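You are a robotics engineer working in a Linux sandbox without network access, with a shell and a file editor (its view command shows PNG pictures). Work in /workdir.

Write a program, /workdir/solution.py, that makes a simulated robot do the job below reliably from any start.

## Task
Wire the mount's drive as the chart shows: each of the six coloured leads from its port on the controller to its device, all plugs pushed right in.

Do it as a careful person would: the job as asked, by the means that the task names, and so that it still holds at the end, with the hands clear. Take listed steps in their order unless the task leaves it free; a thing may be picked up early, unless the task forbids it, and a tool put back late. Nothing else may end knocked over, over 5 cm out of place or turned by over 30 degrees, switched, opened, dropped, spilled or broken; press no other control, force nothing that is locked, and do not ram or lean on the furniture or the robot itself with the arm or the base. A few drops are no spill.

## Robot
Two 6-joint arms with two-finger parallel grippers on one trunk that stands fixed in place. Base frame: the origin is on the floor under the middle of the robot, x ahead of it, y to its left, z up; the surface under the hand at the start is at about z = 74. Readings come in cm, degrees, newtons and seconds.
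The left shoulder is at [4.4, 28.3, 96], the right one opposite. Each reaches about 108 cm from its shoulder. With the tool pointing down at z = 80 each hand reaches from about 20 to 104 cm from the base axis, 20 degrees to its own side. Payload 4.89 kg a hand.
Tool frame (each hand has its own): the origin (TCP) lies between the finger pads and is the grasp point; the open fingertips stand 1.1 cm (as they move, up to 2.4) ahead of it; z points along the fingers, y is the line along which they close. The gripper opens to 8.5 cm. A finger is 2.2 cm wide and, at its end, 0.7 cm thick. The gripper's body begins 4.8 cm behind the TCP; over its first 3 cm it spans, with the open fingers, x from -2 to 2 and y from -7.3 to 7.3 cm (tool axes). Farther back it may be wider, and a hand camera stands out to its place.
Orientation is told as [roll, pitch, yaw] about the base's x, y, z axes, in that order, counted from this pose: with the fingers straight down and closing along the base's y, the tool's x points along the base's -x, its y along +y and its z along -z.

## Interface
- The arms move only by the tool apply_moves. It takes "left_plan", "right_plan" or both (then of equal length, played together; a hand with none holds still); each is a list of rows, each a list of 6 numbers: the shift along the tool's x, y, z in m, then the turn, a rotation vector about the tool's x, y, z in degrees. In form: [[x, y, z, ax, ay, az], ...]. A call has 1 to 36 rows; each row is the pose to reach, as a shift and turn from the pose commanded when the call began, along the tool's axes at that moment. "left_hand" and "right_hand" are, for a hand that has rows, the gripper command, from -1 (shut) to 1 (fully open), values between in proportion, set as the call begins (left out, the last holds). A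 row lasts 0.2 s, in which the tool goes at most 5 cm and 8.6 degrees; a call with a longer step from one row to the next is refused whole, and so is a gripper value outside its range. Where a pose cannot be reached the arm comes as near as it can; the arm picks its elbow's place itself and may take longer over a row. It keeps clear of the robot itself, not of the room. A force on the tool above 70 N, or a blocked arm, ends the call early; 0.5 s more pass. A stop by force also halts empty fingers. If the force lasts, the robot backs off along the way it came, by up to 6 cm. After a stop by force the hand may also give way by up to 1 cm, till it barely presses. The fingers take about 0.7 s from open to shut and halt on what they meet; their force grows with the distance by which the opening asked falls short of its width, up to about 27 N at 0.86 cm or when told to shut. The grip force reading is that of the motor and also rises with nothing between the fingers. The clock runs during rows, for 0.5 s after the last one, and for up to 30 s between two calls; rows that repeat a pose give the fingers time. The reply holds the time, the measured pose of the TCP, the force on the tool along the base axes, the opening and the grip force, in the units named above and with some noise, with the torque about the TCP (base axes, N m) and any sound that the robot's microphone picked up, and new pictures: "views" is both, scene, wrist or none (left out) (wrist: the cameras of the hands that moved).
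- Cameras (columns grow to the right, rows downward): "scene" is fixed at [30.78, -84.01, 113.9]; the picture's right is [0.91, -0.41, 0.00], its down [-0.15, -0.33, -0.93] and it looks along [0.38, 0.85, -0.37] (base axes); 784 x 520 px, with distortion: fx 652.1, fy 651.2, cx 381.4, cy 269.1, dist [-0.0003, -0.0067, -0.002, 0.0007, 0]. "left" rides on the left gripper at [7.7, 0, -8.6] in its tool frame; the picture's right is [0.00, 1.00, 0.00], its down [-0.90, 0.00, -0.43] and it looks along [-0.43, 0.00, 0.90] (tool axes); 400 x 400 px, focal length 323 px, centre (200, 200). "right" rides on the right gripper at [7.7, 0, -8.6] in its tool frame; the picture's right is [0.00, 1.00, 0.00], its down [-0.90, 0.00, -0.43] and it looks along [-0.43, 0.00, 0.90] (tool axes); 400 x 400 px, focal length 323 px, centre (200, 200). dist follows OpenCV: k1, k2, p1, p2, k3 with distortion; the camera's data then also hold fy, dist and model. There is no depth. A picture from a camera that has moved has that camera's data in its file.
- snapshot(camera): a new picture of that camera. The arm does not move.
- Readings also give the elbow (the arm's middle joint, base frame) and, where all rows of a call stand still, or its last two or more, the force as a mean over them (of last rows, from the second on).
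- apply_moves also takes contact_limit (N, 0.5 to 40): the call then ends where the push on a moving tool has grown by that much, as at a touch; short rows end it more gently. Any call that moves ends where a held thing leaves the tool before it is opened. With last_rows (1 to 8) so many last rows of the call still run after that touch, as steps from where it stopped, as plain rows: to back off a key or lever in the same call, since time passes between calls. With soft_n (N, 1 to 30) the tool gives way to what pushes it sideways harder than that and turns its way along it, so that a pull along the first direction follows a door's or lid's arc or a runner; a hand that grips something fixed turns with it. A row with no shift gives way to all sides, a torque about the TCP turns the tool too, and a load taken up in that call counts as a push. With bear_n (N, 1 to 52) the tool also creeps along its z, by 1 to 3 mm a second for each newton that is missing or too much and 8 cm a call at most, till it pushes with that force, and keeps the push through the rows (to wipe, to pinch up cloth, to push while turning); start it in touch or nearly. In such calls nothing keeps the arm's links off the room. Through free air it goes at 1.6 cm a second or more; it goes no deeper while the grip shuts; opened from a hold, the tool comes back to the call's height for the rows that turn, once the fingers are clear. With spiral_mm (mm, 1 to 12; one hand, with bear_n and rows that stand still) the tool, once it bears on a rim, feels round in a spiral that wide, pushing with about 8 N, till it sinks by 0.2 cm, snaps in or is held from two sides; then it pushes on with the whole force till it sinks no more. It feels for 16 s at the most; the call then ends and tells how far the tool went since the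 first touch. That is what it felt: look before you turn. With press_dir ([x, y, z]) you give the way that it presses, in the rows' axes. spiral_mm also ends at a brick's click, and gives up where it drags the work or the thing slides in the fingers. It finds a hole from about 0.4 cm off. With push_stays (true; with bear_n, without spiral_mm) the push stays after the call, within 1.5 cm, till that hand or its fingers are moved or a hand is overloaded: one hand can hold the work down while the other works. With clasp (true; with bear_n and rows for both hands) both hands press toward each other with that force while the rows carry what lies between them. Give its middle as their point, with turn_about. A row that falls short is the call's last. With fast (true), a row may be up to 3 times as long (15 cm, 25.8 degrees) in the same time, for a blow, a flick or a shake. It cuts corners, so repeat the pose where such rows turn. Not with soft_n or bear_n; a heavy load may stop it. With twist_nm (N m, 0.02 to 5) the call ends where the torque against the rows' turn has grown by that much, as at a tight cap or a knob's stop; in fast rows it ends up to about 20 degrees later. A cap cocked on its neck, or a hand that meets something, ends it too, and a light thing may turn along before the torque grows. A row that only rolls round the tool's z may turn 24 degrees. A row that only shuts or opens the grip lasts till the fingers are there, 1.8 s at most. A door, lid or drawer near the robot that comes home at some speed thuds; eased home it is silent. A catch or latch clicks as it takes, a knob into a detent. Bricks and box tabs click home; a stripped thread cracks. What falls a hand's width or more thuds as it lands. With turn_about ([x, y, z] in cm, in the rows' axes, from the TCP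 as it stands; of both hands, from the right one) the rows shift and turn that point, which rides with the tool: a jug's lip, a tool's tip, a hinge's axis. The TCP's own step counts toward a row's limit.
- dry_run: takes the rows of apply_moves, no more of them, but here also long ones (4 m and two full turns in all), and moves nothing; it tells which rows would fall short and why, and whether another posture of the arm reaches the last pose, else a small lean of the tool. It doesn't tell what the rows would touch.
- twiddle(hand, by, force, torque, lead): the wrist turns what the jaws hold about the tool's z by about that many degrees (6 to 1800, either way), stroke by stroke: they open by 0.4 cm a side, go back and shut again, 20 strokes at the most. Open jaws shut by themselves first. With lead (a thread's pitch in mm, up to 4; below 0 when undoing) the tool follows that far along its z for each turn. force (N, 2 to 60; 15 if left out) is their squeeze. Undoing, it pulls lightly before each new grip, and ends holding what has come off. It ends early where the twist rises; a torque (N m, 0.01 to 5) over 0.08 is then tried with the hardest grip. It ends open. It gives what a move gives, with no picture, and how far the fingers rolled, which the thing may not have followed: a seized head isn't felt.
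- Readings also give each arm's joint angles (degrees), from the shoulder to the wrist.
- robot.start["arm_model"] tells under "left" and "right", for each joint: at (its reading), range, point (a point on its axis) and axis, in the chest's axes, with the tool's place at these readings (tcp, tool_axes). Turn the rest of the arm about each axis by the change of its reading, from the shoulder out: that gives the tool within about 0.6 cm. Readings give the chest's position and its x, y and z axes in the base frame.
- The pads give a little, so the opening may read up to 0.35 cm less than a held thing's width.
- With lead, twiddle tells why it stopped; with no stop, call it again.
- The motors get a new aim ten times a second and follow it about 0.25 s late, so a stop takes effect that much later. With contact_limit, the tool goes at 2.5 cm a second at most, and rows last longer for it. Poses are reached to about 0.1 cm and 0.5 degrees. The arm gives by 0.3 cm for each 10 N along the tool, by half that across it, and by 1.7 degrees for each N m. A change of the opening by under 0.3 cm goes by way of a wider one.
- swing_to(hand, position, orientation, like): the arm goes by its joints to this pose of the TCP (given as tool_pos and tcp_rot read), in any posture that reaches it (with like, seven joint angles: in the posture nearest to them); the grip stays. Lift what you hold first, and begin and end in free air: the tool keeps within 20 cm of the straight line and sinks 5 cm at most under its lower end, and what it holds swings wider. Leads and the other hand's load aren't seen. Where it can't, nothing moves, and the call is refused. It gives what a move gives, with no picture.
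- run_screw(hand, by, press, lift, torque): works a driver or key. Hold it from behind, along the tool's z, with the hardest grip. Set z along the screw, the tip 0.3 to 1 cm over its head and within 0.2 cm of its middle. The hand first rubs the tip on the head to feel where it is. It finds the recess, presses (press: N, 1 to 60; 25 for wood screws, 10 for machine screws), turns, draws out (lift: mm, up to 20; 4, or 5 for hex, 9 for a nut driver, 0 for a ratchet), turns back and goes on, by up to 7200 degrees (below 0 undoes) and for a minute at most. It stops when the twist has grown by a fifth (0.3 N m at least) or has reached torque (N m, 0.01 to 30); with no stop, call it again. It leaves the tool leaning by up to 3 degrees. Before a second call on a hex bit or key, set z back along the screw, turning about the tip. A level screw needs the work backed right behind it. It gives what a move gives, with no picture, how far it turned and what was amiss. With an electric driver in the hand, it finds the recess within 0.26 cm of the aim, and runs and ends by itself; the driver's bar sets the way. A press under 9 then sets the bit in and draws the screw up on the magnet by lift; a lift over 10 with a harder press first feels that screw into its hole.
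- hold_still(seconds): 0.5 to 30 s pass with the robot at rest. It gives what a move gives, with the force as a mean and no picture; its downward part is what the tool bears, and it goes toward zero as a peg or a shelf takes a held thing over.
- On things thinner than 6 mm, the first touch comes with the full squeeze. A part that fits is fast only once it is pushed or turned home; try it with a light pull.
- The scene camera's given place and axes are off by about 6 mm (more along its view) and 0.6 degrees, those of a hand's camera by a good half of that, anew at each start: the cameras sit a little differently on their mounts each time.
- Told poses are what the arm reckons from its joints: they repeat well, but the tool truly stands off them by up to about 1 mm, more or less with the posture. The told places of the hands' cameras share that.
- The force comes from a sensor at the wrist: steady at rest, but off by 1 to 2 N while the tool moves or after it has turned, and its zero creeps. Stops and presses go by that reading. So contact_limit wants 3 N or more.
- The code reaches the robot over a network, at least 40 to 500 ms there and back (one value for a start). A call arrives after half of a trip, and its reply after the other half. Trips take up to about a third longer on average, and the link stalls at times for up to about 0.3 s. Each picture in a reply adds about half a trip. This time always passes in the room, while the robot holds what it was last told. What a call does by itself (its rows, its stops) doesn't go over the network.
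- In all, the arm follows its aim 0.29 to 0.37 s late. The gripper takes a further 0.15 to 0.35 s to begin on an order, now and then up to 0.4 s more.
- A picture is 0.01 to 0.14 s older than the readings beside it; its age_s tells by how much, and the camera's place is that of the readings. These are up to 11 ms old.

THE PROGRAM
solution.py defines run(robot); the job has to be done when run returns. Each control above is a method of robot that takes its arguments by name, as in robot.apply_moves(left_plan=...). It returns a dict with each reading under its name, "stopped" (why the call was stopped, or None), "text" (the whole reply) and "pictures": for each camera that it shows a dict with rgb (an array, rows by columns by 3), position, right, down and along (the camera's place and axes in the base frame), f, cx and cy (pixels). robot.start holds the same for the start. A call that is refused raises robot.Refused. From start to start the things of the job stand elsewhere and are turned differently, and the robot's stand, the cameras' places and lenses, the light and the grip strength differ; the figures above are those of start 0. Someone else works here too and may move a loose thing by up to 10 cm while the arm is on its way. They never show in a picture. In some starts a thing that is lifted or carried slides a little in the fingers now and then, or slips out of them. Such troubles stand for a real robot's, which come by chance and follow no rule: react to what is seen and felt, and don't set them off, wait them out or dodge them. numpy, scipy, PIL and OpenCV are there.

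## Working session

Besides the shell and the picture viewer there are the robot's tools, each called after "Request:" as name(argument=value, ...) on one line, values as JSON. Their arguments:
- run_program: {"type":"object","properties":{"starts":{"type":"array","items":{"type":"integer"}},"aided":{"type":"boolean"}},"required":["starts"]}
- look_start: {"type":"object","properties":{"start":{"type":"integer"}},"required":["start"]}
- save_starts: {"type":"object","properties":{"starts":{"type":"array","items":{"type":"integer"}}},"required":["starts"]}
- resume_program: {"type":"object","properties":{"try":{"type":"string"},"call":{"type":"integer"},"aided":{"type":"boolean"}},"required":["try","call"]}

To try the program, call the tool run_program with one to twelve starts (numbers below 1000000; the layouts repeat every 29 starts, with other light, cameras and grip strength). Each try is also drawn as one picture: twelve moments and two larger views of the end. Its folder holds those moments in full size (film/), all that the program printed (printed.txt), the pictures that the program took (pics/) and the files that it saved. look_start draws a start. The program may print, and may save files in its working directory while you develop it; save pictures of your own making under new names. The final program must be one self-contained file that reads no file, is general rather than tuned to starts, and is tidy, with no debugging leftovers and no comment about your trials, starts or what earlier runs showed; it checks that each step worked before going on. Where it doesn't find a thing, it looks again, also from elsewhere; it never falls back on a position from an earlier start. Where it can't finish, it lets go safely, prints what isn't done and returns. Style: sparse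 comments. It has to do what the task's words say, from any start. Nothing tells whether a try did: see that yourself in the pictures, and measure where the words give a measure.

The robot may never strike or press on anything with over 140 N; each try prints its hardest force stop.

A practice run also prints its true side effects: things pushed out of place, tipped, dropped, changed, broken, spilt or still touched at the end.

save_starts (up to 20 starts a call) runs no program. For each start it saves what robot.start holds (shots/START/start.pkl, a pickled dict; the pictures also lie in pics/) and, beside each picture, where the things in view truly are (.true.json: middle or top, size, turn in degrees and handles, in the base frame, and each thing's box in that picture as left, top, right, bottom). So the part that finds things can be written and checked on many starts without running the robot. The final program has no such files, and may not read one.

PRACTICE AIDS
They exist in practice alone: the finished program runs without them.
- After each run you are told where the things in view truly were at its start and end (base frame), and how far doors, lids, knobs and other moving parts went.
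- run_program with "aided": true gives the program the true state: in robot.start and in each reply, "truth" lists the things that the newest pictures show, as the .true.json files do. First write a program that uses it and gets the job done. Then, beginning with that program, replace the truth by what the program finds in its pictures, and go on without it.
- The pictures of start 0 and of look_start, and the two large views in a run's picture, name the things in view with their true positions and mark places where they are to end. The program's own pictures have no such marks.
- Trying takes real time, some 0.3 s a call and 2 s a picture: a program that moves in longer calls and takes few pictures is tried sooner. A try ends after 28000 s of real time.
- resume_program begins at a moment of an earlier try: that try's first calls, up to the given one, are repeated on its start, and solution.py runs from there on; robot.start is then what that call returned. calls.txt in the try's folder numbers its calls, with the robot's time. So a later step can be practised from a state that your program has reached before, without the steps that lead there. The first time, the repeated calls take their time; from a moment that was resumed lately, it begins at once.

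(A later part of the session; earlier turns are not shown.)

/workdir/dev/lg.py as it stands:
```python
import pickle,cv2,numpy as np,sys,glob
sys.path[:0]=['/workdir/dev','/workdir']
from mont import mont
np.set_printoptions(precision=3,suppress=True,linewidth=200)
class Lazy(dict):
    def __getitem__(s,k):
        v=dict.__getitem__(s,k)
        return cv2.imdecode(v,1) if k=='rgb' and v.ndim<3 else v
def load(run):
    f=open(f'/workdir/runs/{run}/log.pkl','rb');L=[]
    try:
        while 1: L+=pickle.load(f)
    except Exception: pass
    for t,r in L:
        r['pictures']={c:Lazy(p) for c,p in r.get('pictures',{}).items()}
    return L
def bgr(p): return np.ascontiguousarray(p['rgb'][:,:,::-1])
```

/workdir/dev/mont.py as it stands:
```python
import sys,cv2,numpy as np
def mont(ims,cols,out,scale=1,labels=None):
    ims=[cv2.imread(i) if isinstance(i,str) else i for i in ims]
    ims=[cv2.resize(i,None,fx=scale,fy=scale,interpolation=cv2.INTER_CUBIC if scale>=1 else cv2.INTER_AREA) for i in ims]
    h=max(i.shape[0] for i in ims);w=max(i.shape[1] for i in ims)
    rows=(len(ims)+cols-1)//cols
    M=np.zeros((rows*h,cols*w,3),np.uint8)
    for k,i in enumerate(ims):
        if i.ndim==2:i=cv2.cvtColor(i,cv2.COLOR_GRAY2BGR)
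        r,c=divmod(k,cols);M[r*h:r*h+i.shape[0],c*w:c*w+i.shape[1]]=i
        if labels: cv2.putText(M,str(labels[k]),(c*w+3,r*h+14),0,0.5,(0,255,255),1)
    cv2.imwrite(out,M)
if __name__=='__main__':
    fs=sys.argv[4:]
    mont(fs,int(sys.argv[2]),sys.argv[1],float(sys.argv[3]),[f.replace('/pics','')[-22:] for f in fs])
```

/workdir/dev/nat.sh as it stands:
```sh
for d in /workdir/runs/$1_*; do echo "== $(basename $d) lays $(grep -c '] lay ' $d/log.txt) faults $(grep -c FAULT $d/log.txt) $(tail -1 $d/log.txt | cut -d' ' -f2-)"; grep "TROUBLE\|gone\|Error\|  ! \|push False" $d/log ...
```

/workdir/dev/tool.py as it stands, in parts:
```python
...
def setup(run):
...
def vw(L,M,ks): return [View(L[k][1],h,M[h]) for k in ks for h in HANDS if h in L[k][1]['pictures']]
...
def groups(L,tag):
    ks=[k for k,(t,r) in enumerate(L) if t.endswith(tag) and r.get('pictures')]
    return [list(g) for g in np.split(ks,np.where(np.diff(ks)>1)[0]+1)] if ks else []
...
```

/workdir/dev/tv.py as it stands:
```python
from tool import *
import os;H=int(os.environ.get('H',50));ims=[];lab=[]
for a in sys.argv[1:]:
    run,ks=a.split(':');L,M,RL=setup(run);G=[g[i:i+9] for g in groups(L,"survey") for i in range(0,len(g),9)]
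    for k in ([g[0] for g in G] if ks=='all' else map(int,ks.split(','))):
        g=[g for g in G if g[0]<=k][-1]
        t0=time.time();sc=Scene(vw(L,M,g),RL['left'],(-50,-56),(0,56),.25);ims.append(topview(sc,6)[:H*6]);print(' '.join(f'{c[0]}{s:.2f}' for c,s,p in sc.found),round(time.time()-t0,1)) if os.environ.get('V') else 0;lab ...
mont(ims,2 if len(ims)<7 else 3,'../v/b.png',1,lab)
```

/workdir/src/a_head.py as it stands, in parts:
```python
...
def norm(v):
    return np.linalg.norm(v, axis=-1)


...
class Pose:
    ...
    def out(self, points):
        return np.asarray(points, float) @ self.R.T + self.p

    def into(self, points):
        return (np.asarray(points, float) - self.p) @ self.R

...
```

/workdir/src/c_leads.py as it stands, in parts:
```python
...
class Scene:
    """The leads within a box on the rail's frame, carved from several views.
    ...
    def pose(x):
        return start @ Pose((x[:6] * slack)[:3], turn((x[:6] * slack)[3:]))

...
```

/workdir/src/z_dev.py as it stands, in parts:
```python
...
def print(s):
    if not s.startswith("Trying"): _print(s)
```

View /workdir/v/a.png

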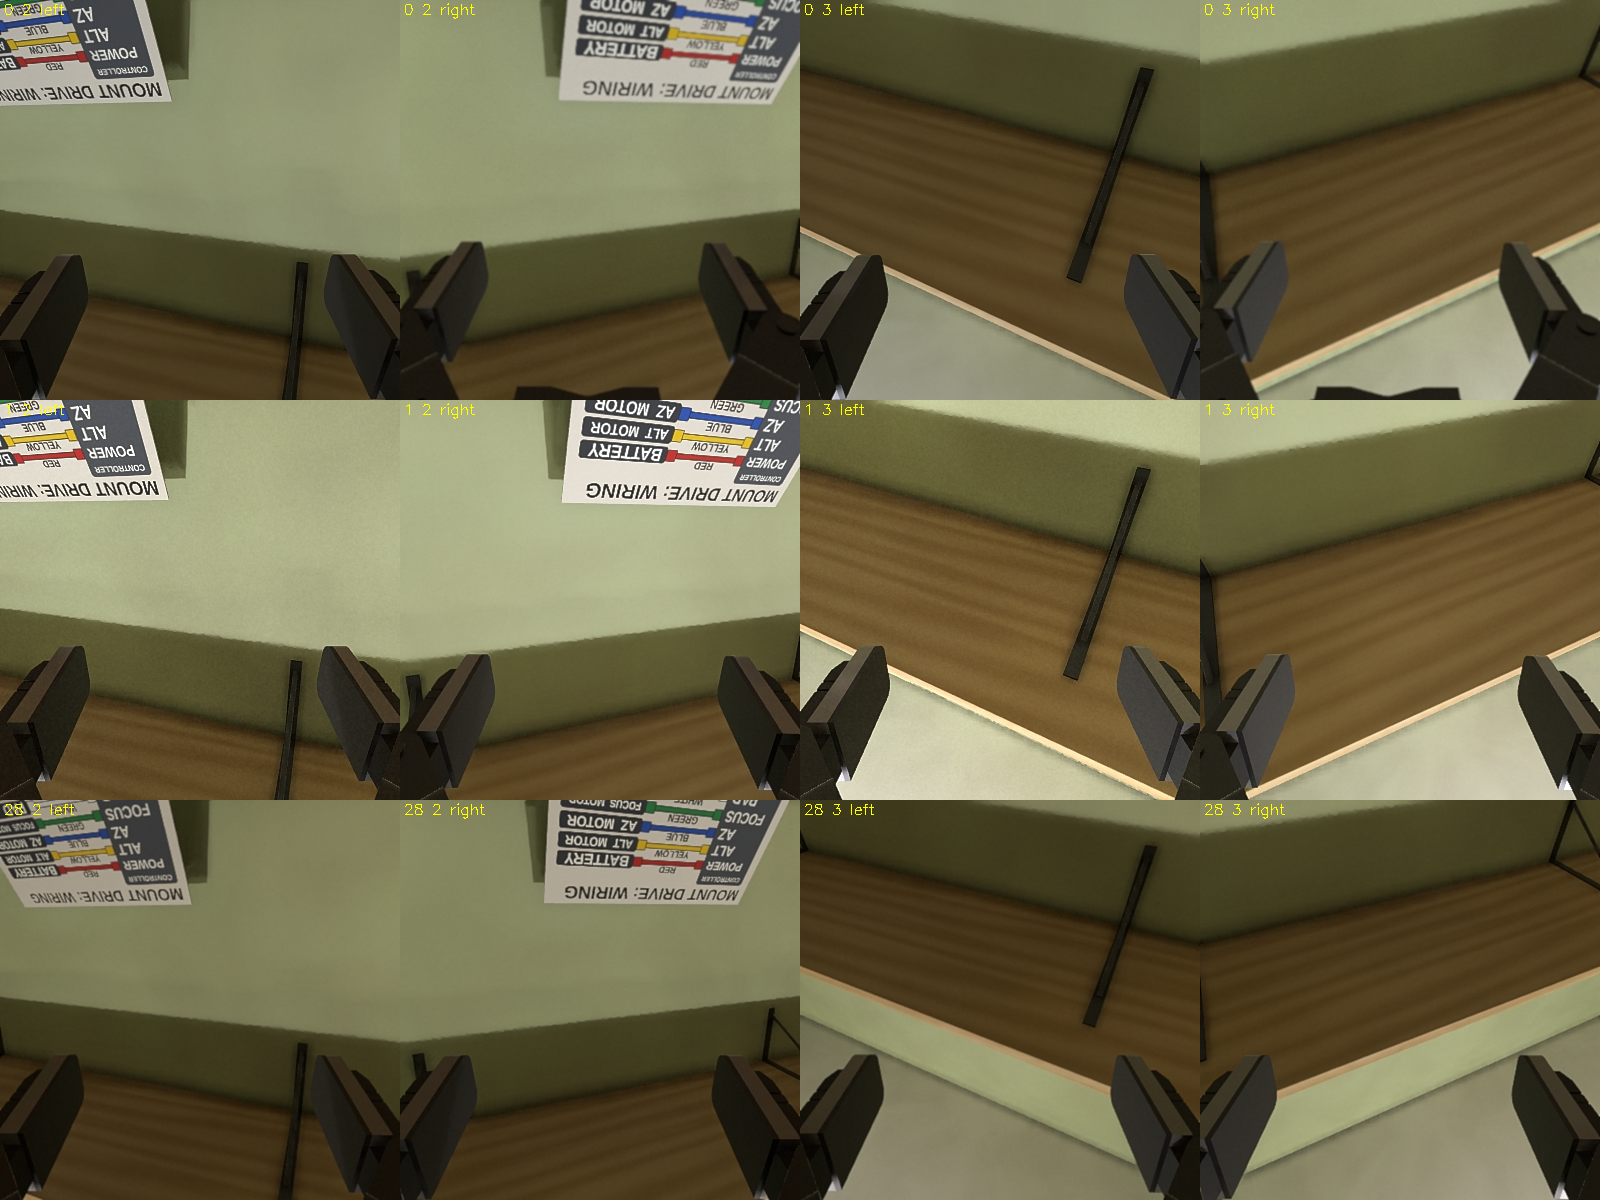

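```bash
cd /workdir/dev && python3 -c "
from lg import *
def ray(p,u,v):
    d=np.array(p['along'])+np.array(p['right'])*(u-p['cx'])/p['f']+np.array(p['down'])*(v-p['cy'])/p['f'];return np.array(p['position']),d/np.linalg.norm(d)
def tri(*rs):
    A=sum(np.eye(3)-np.outer(d,d) for o,d in rs);b=sum((np.eye(3)-np.outer(d,d))@o for o,d in rs);return np.linalg.solve(A,b)
def hit(r,ax,val): o,d=r;return o+d*(val-o[ax])/d[ax]
for s,bl,br,back,front,tip in ((0,(302,263),(13,271),[(0,70),(400,178)],[(0,230),(330,384)],(274,281)),(28,(302,244),(19,255),[(0,34),(400,143)],[(0,163),(320,293)],(289,226))):
    L=load(f'016_start{s}')
    P=lambda k,h:L[k][1]['pictures'][h]
    w=tri(ray(P(2,'left'),*bl),ray(P(2,'right'),*br));print('bracket foot',w)
    b=[hit(ray(P(3,'left'),*q),0,w[0]) for q in back];print('back',b)
    print('front',[hit(ray(P(3,'left'),*q),2,b[1][2]) for q in front],'bracket tip',hit(ray(P(3,'left'),*tip),2,b[1][2]))
print(L[0][1]['arm_model']['left'])
L=load('015_start116');r=L[177][1];print({k:v for k,v in r.items() if 'left' in k or 'chest' in k})
"; grep rough ../runs/012_start28/log.txt ../runs/013_start0/log.txt
```

```text
bracket foot [-325.56    46.761  -74.798]
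back [array([-325.56 ,  641.362, -187.126]), array([-325.56 ,  -69.783, -182.626])]
front [array([ -43.906,  328.925, -182.626]), array([ -44.443,  -30.061, -182.626])] bracket tip [-113.196   36.025 -182.626]
bracket foot [-372.522   48.127  -70.029]
back [array([-372.522,  654.587, -138.176]), array([-372.522,  -62.536, -161.342])]
front [array([-114.702,  388.805, -161.342]), array([-107.088,   -5.869, -161.342])] bracket tip [-169.676   37.947 -161.342]
{'at': [10.05, 0.41, 0.0, 94.24, 94.68, 89.98, 10.03], 'range': [[-170.0, 170.0], [-95.0, 112.0], [0.0, 0.0], [2.0, 164.0], [-66.0, 273.0], [-170.0, 170.0], [-175.0, 175.0]], 'point': [[6.0, 42.0, 0.0], [3.59, 28.41, 0.0], [3.59, 28.41, 0.0], [6.18, 41.26, 42.5], [44.65, 34.44, 39.32], [42.43, 21.93, 39.32], [52.29, 20.18, 29.32]], 'axis': [[0.0, 0.0, -1.0], [0.1746, 0.9846, 0.0], [0.0, 0.0, 0.0], [0.1746, 0.9846, 0.0], [-0.1746, -0.9846, 0.0], [0.9846, -0.1746, 0.0005], [-0.0004, 0.0004, 1.0]], 'slides': [False, False, False, False, False, False, False], 'tcp': [52.29, 20.18, 15.12], 'tool_axes': [[-1.0, 0.0004, -0.0004], [0.0004, 1.0, -0.0004], [0.0004, -0.0004, -1.0]]}
{'left_tool_pos': [70.36, 7.04, 114.49], 'left_tcp_rot': [-0.1, 0.2, 32.9], 'left_contact_force': [4.0, -0.8, 2.2], 'left_ft_torque': [0.16, 0.55, 0.06], 'left_opening': 0.35, 'left_grip_force': 23.8, 'left_joint angles': [17.9, 33.9, 0.0, 45.2, 79.0, 89.8, 50.8], 'left_elbow': [28.39, 34.0, 131.3], "left joints allow a turn about the tool's z of": [220.0, -120.0], 'the left wrist leant on something, up to 72 N': '', 'chest position': [-0.11, 0.07, 96.0], 'chest axes': [[1.0, 0.0, 0.0014], [0.0, 1.0, -0.0008], [-0.0014, 0.0008, 1.0]], 'stopped in row 10 (left hand)': 'the arm was blocked (hand on something outside); the commanded pose is now the measured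 one'}
../runs/012_start28/log.txt:[3] rough [89.62 -6.   74.  ] 0.000 0.805
../runs/013_start0/log.txt:[3] rough [79.38 -6.   74.  ] 0.000 0.659
```

```bash
cd /workdir/dev && python3 -c "
from lg import *
def ray(p,u,v):
    d=np.array(p['along'])+np.array(p['right'])*(u-p['cx'])/p['f']+np.array(p['down'])*(v-p['cy'])/p['f'];return np.array(p['position']),d/np.linalg.norm(d)
def tri(*rs):
    A=sum(np.eye(3)-np.outer(d,d) for o,d in rs);b=sum((np.eye(3)-np.outer(d,d))@o for o,d in rs);return np.linalg.solve(A,b)
def hit(r,ax,val): o,d=r;return o+d*(val-o[ax])/d[ax]
for s,bl,br,back,front,tip in ((28,(302,244),(370,210),[(0,34),(400,143)],[(0,163),(320,293)],(289,226)),(0,0,0,[(0,70),(400,178)],[(0,230),(330,384)],(274,281))):
    L=load(f'016_start{s}')
    P=lambda k,h:L[k][1]['pictures'][h]
    w=tri(ray(P(2,'left'),*bl),ray(P(2,'right'),*br)) if s else w-[10,0,0];print('bracket foot',w)
    b=[hit(ray(P(3,'left'),*q),0,w[0]) for q in back];print('back',b)
    print('front',[hit(ray(P(3,'left'),*q),2,b[1][2]) for q in front],'bracket tip',hit(ray(P(3,'left'),*tip),2,b[1][2]))
"
```

```text
bracket foot [120.866  36.863 128.756]
back [array([120.866, -50.725, 140.375]), array([120.866,  51.271, 143.67 ])]
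front [array([ 84.197, -12.923, 143.67 ]), array([ 83.114,  43.211, 143.67 ])] bracket tip [ 92.016  36.979 143.67 ]
bracket foot [110.866  36.863 128.756]
back [array([110.866, -43.666, 144.792]), array([110.866,  51.493, 144.19 ])]
front [array([ 73.178,  -1.858, 144.19 ]), array([ 73.25 ,  46.178, 144.19 ])] bracket tip [ 82.45   37.335 144.19 ]
```

```bash
cd /workdir/dev && sh nat.sh 015; for s in 116 126; do echo; grep "\] plan\|\] lay\|TROUBLE" ../runs/015_start$s/log.txt | head -34 | sed "s/'//g; s/: /:/g" | cut -c1-170; done
```

```text
== 015_start116 lays 13 faults 0 real 3037.287 cpu 63.937 MB 314
[177] ! lay/ease  10 (left hand): the arm was blocked (hand on something ou [181] yellow lead slipped or caught 
== 015_start117 lays 7 faults 0 real 1949.528 cpu 48.830 MB 294
[241] blue free 
== 015_start119 lays 7 faults 0 real 1928.923 cpu 48.821 MB 295
[243] green free 
== 015_start122 lays 6 faults 0 real 1875.262 cpu 46.527 MB 297

== 015_start124 lays 6 faults 0 real 1846.290 cpu 45.736 MB 304

== 015_start126 lays 15 faults 0 real 2963.525 cpu 70.989 MB 302
[387] green free 
== 015_start127 lays 6 faults 0 real 1873.205 cpu 46.718 MB 294

== 015_start128 lays 8 faults 0 real 2299.773 cpu 51.404 MB 305

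== 015_start130 lays 7 faults 0 real 2053.917 cpu 49.184 MB 296

== 015_start135 lays 9 faults 0 real 2521.049 cpu 56.441 MB 296


[27] plan 39.635 white>-31 red>43.5 yellow>31 blue>18.5 purple>-18.5 green>-6 {r:45, y:45, b:45, g:45, w:45, p:45} {ry:1.0, bp:7.9, pb:3.9}
[27] lay white right [[-32.5, -39.4, 0.4], [-42.0, -31.0, 0.4]] -54 -90 23.000
[45] plan 35.237 red>43.5 blue>18.5 purple>-18.5 green>-6 yellow>6 {r:45, y:45, b:45, g:45, w:2.6, p:45} {bp:7.9, pb:3.8}
[45] lay red left [[-31.8, 26.5, 0.4], [-42.0, 43.5, 0.4]] 60 90 23.000
[63] plan 30.014 blue>18.5 purple>-18.5 green>-6 yellow>6 {r:5.5, y:45, b:45, g:45, w:2.7, p:45} {bp:7.9, pb:4.1}
[63] lay blue right [[-23.7, -5.4, 0.7], [-42.0, 18.5, 0.4]] 68 90 25.000
[81] plan 22.102 purple>-18.5 green>-6 yellow>6 {r:5.5, y:45, b:1.1, g:45, w:2.7, p:45} {}
[81] lay purple right [[-26.2, -8.0, 0.9], [-42.0, -18.5, 0.4]] -26 90 26.000
[99] plan 31.288 purple>-18.5 green>-6 yellow>6 {r:5.7, y:45, b:1.1, g:45, w:2.7, p:45} {}
[99] lay purple right [[-44.7, -17.8, 0.9], [-42.0, -18.5, 0.4]] 72 90 24.000
[117] plan 22.586 green>6 yellow>31 {r:5.7, y:45, b:1.1, g:45, w:2.7, p:0.1} {}
[117] lay green right [[-24.9, 9.7, 0.3], [-42.0, 6.0, 0.4]] 82 90 23.000
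[135] plan 18.445 yellow>31 {r:5.5, y:45, b:1.1, g:2.3, w:2.7, p:0.1} {}
[135] lay yellow left [[-24.2, 28.4, 0.1], [-42.0, 31.0, 0.4]] -80 -90 23.000
[153] plan 50.401 yellow>6 blue>18.5 {r:5.7, y:45, b:45, g:2.3, w:2.7, p:0.1} {yb:2.1}
[153] lay yellow left [[-42.3, 31.3, 0.2], [-42.0, 6.0, 0.4]] -84 -90 24.000
[171] plan 59.381 yellow>18.5 green>6 {r:5.5, y:45, b:1.1, g:45, w:2.7, p:0.1} {yg:6.0, gy:0.5}
[171] lay yellow left [[-32.9, 7.0, 0.4], [-42.0, 18.5, 0.4]] -32 90 36.000
[181] TROUBLE the yellow lead slipped or caught
[190] plan 70.004 yellow>18.5 green>6 {r:5.7, y:45, b:1.1, g:45, w:2.6, p:0.1} {yg:7.5, gy:2.0}
[190] lay yellow left [[-40.5, 5.8, 0.5], [-42.0, 18.5, 0.4]] -84 -90 26.000
[208] plan 88.328 green>-43.5 yellow>6 blue>18.5 {r:5.6, y:45, b:45, g:45, w:2.7, p:0.1} {yb:5.1, by:0.5}
[208] lay green right [[-43.5, 6.6, 0.3], [-42.0, -43.5, 0.4]] 80 90 24.000
[227] plan 75.351 yellow>6 blue>18.5 {r:5.7, y:45, b:45, g:11.7, w:2.7, p:0.1} {yb:7.0, by:0.5}
[227] lay yellow left [[-33.0, 12.9, 0.3], [-42.0, 6.0, 0.4]] -16 -90 33.000
[246] plan 85.610 yellow>6 blue>18.5 {r:5.7, y:45, b:45, g:11.7, w:2.7, p:0.1} {yb:4.6, by:1.8}
[246] lay yellow right [[-39.9, 11.0, 0.5], [-42.0, 6.0, 0.4]] 68 90 27.000
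[264] plan 22.124 {r:5.6, y:0.7, b:1.2, g:11.8, w:2.7, p:0.1} {}
[325] plan 21.445 {r:5.5, b:1.1, g:12.0, w:2.7, p:0.2} {}
[388] plan 21.252 {r:5.7, b:1.1, g:11.7, w:2.7} {}
[448] plan 20.085 {r:5.6, g:11.8, w:2.7} {}
[508] plan 17.454 {r:5.5, g:12.0} {}
[570] plan 5.736 {r:5.7} {}

[27] plan 36.390 yellow>31 red>43.5 blue>18.5 white>-6 purple>-31 green>-18.5 {r:45, y:45, b:45, g:45, w:45, p:45} {ry:0.8, yr:7.8, wp:3.4}
[27] lay yellow left [[-25.3, 22.7, 0.9], [-42.0, 31.0, 0.4]] -86 -90 24.000
[45] plan 33.572 red>18.5 white>-43.5 purple>-31 green>-18.5 blue>6 {r:45, y:3.1, b:45, g:45, w:45, p:45} {wp:2.9}
[45] lay red left [[-26.7, 21.1, 3.1], [-42.0, 18.5, 0.4]] -10 90 26.000
[63] plan 39.433 blue>-6 green>6 red>18.5 white>-31 purple>-18.5 {r:45, y:3.1, b:45, g:45, w:45, p:45} {wp:3.1}
[63] lay blue right [[-29.5, -5.4, 0.5], [-42.0, -6.0, 0.4]] 70 90 23.000
[81] plan 35.285 green>6 white>-31 purple>-18.5 red>18.5 {r:45, y:3.1, b:2.1, g:45, w:45, p:45} {wp:3.3}
[81] lay green right [[-31.4, 8.8, 0.6], [-42.0, 6.0, 0.4]] 80 90 23.000
[99] plan 31.240 red>18.5 white>-31 purple>-18.5 {r:45, y:3.1, b:2.1, g:2.2, w:45, p:45} {wp:3.6}
[99] lay red left [[-41.5, 17.3, 0.4], [-42.0, 18.5, 0.4]] -32 -90 24.000
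[117] plan 18.278 white>-31 purple>-18.5 {r:0.0, y:3.1, b:2.1, g:2.3, w:45, p:45} {wp:3.3}
[117] lay white right [[-39.3, -22.2, 0.4], [-42.0, -31.0, 0.4]] -96 -90 23.000
[135] plan 14.162 purple>-18.5 {r:0.0, y:3.1, b:2.1, g:2.3, w:2.6, p:45} {}
[135] lay purple right [[-24.2, -19.4, 0.3], [-42.0, -18.5, 0.4]] 90 90 23.000
[153] plan 36.220 purple>-18.5 white>-31 {r:0.0, y:3.1, b:2.1, g:2.2, w:45, p:45} {}
[153] lay purple right [[-42.2, -18.6, 0.4], [-42.0, -18.5, 0.4]] 96 90 24.000
[171] plan 45.325 purple>-18.5 white>-31 {r:0.0, y:3.1, b:2.1, g:2.3, w:45, p:45} {}
[171] lay purple right [[-42.1, -19.2, 0.5], [-42.0, -18.5, 0.4]] -68 -90 25.000
[189] plan 54.314 purple>-18.5 white>-31 {r:0.0, y:3.1, b:2.2, g:2.3, w:45, p:45} {}
[189] lay purple right [[-42.3, -17.4, 0.5], [-42.0, -18.5, 0.4]] 86 90 23.000
[207] plan 82.402 blue>-6 purple>-18.5 white>-31 {r:0.0, y:3.1, b:45, g:2.2, w:45, p:45} {}
[207] lay blue right [[-42.2, -7.6, 0.2], [-42.0, -6.0, 0.4]] 104 90 24.000
[225] plan 63.467 purple>-18.5 white>-31 {r:0.0, y:3.2, b:2.2, g:2.3, w:45, p:45} {}
[225] lay purple right [[-42.0, -18.8, 0.7], [-42.0, -18.5, 0.4]] 96 90 24.000
[243] plan 72.382 purple>-18.5 white>-31 {r:0.0, y:3.1, b:2.2, g:2.3, w:45, p:45} {}
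[243] lay purple right [[-42.0, -19.6, 0.4], [-42.0, -18.5, 0.4]] -68 -90 25.000
[261] plan 74.005 white>-43.5 {r:0.0, y:3.1, b:2.2, g:2.3, w:45, p:45} {}
[261] lay white right [[-42.2, -30.8, 0.5], [-42.0, -43.5, 0.4]] -92 -90 24.000
[279] plan 16.158 {r:0.0, y:3.1, b:2.2, g:2.3, w:8.5, p:0.0} {}
[341] plan 14.053 {r:0.0, y:3.1, g:2.3, w:8.6, p:0.0} {}
[378] lay green right [[-20.7, 3.2, 0.3], [-26.0, -8.5, 0.4]] 92 75 8.000
[387] TROUBLE the green plug did not lie free
[428] plan 11.649 {r:0.0, y:3.1, w:8.5, p:0.0} {}
[487] plan 11.641 {y:3.1, w:8.5, p:0.0} {}
```

```bash
cd /workdir/dev && python3 tv.py 015_start126:19,115,131,147,163,179
```

```text
(no output)
```

View /workdir/v/b.png

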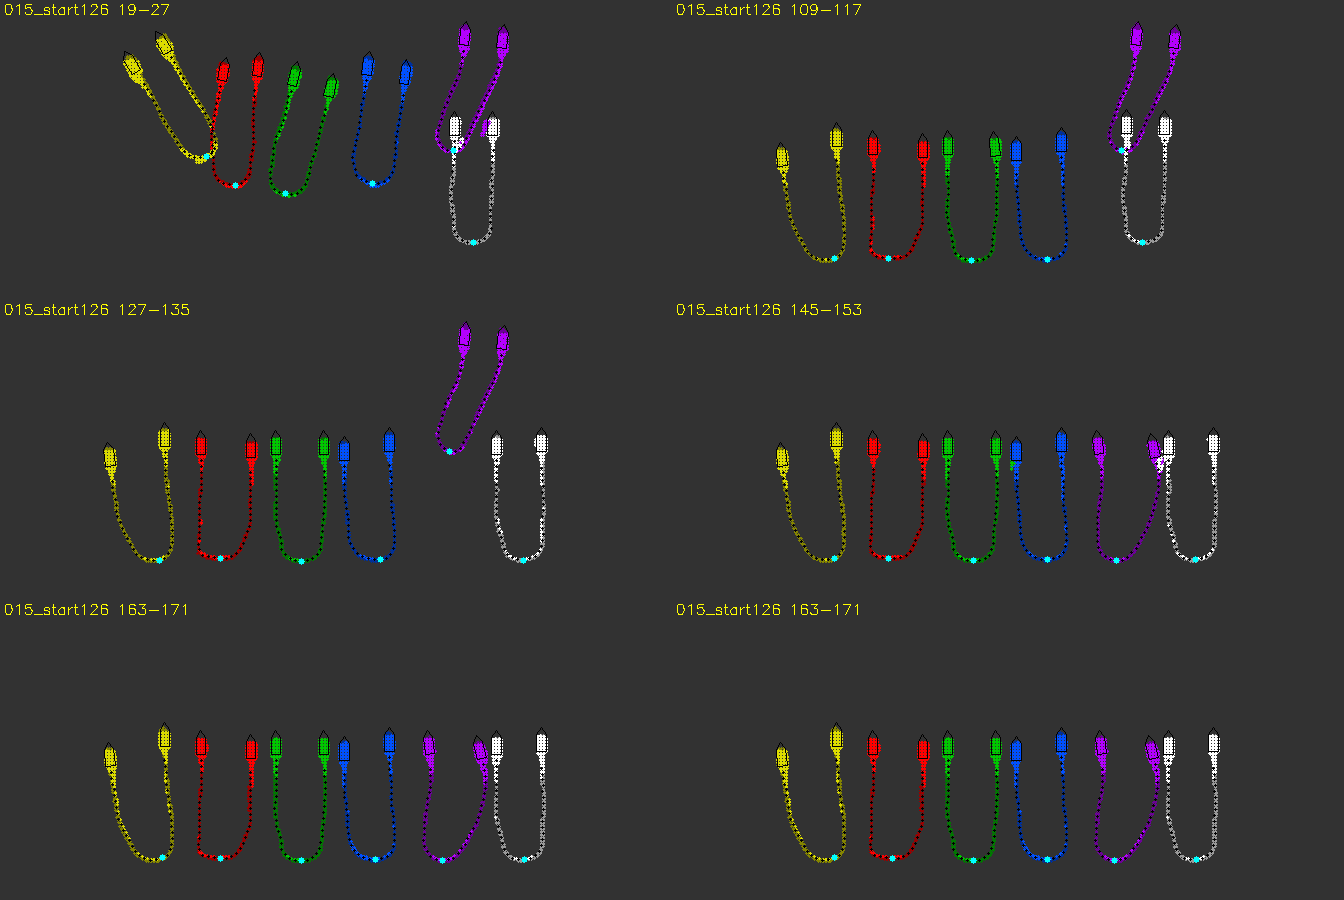

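```bash
cd /workdir/dev && nproc && cat > spread.py <<'E'
from tool import *
from multiprocessing import Pool
S.debug=lambda *a:None
def f(d):
    run=d.split('/')[-1];out=[]
    try: L,M,RL=setup(run)
    except Exception as e: return []
    G=[g[i:i+9] for g in groups(L,"survey") for i in range(0,len(g),9)]
    txt=open(d+'/log.txt').read()
    for m in re.finditer(r'\[(\d+)\] lay (\w+) (\w+) \[\[.*?\], \[-42.0, (\S+), .*?\]\] (\S+) (\S+) (\S+)\n(.*)',txt):
        k=int(m[1]);c=m[2];lane=float(m[4])
        if 'plan' not in m[8]: continue
        g=[g for g in G if g[0]>k]
        if not g: continue
        sc=Scene(vw(L,M,g[0]),RL['left'],(-50,lane-14),(0,lane+14),.25)
        P=sorted([RL['left'].into(p.pose.p) for p in sc.plugs[c][:2]],key=lambda p:-p[1])
        if len(P)==2: out.append((run,k,c,lane,float(m[7]),float(m[6])-float(m[5]),P[0][0],P[0][1]-lane,P[1][0],P[1][1]-lane))
    return out
ds=sorted(sum([glob.glob(f'/workdir/runs/{p}_*') for p in sys.argv[1:]],[]))
with Pool(4) as p: R=sum(p.map(f,ds),[])
pickle.dump(R,open('spread.pkl','wb'))
A=np.array([r[3:] for r in R]);dx=A[:,3]-A[:,5];my=(A[:,4]+A[:,6])/2;w=A[:,4]-A[:,6]
print(len(A),'width',np.percentile(w,[2,10,50,90,98]),'mean y',np.percentile(my,[2,10,50,90,98]))
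X=np.c_[dx,A[:,2]/90,np.ones(len(A))];b=np.linalg.lstsq(X,my,rcond=None)[0];print(b,my.std(),(my-X@b).std())
for ln in sorted(set(A[:,1])):
    s=A[:,1]==ln;print(ln,s.sum(),'|dx| %.1f'%np.abs(dx[s]).mean(),'my*sign %.1f'%np.mean(my[s]*np.sign(dx[s])),'sd %.1f'%my[s].std(),'w %.1f %.1f'%(w[s].mean(),w[s].std()))
for pitch in (12.5,13,13.5,14,14.5,15): print(pitch,np.mean(pitch-A[:,4][:,None]+A[:,6]<3.1).round(3))
E
python3 spread.py 013 014 015; grep -h rough ../runs/01[345]_*/log.txt | awk '{print $4}' | sort -n | uniq -c | tr '\n' ' '
```

```text
2
      1 -6.25       1 -6.03       3 -6.       1 -5.88       1 -5.86       6 -5.75       1 -5.64       1 -5.35       1 79.38       1 79.83       1 84.38       4 84.62       1 84.95       1 85.12       2 89.62       1 90.38 Traceback (most recent call last):
  File "/workdir/dev/spread.py", line 22, in <module>
    A=np.array([r[3:] for r in R]);dx=A[:,3]-A[:,5];my=(A[:,4]+A[:,6])/2;w=A[:,4]-A[:,6]
                                      ~^^^^^
IndexError: too many indices for array: array is 1-dimensional, but 2 were indexed
```

```bash
cd /workdir/dev && sed -i 's/(\\S+)\\n(.\*)/(\\S+)\\n.*\\n(?=(.*))/' spread.py && grep -n finditer spread.py && python3 spread.py 013 014 015
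```

```text
10:    for m in re.finditer(r'\[(\d+)\] lay (\w+) (\w+) \[\[.*?\], \[-42.0, (\S+), .*?\]\] (\S+) (\S+) (\S+)\n.*\n(?=(.*))',txt):
242 width [ 5.21  7.2   8.    9.39 10.51] mean y [-2.27 -1.65  0.01  1.5   4.11]
[-0.21  1.44  0.11] 1.3779021869677304 0.792933715355206
23.0 140 |dx| 0.5 my*sign -0.3 sd 0.6 w 7.9 0.6
24.0 36 |dx| 1.5 my*sign -0.7 sd 1.1 w 8.3 0.8
25.0 24 |dx| 2.9 my*sign -1.5 sd 1.7 w 8.4 1.4
26.0 22 |dx| 4.4 my*sign -1.7 sd 2.5 w 8.0 2.0
27.0 8 |dx| 7.0 my*sign -2.2 sd 1.9 w 8.9 2.0
28.0 3 |dx| 8.2 my*sign -2.4 sd 2.5 w 7.5 1.4
29.0 7 |dx| 10.2 my*sign -2.8 sd 2.8 w 8.7 0.9
30.0 1 |dx| 11.3 my*sign -1.9 sd 0.0 w 10.8 0.0
33.0 1 |dx| 14.8 my*sign -1.1 sd 0.0 w 11.7 0.0
12.5 0.237
13 0.174
13.5 0.119
14 0.081
14.5 0.052
15 0.032
```

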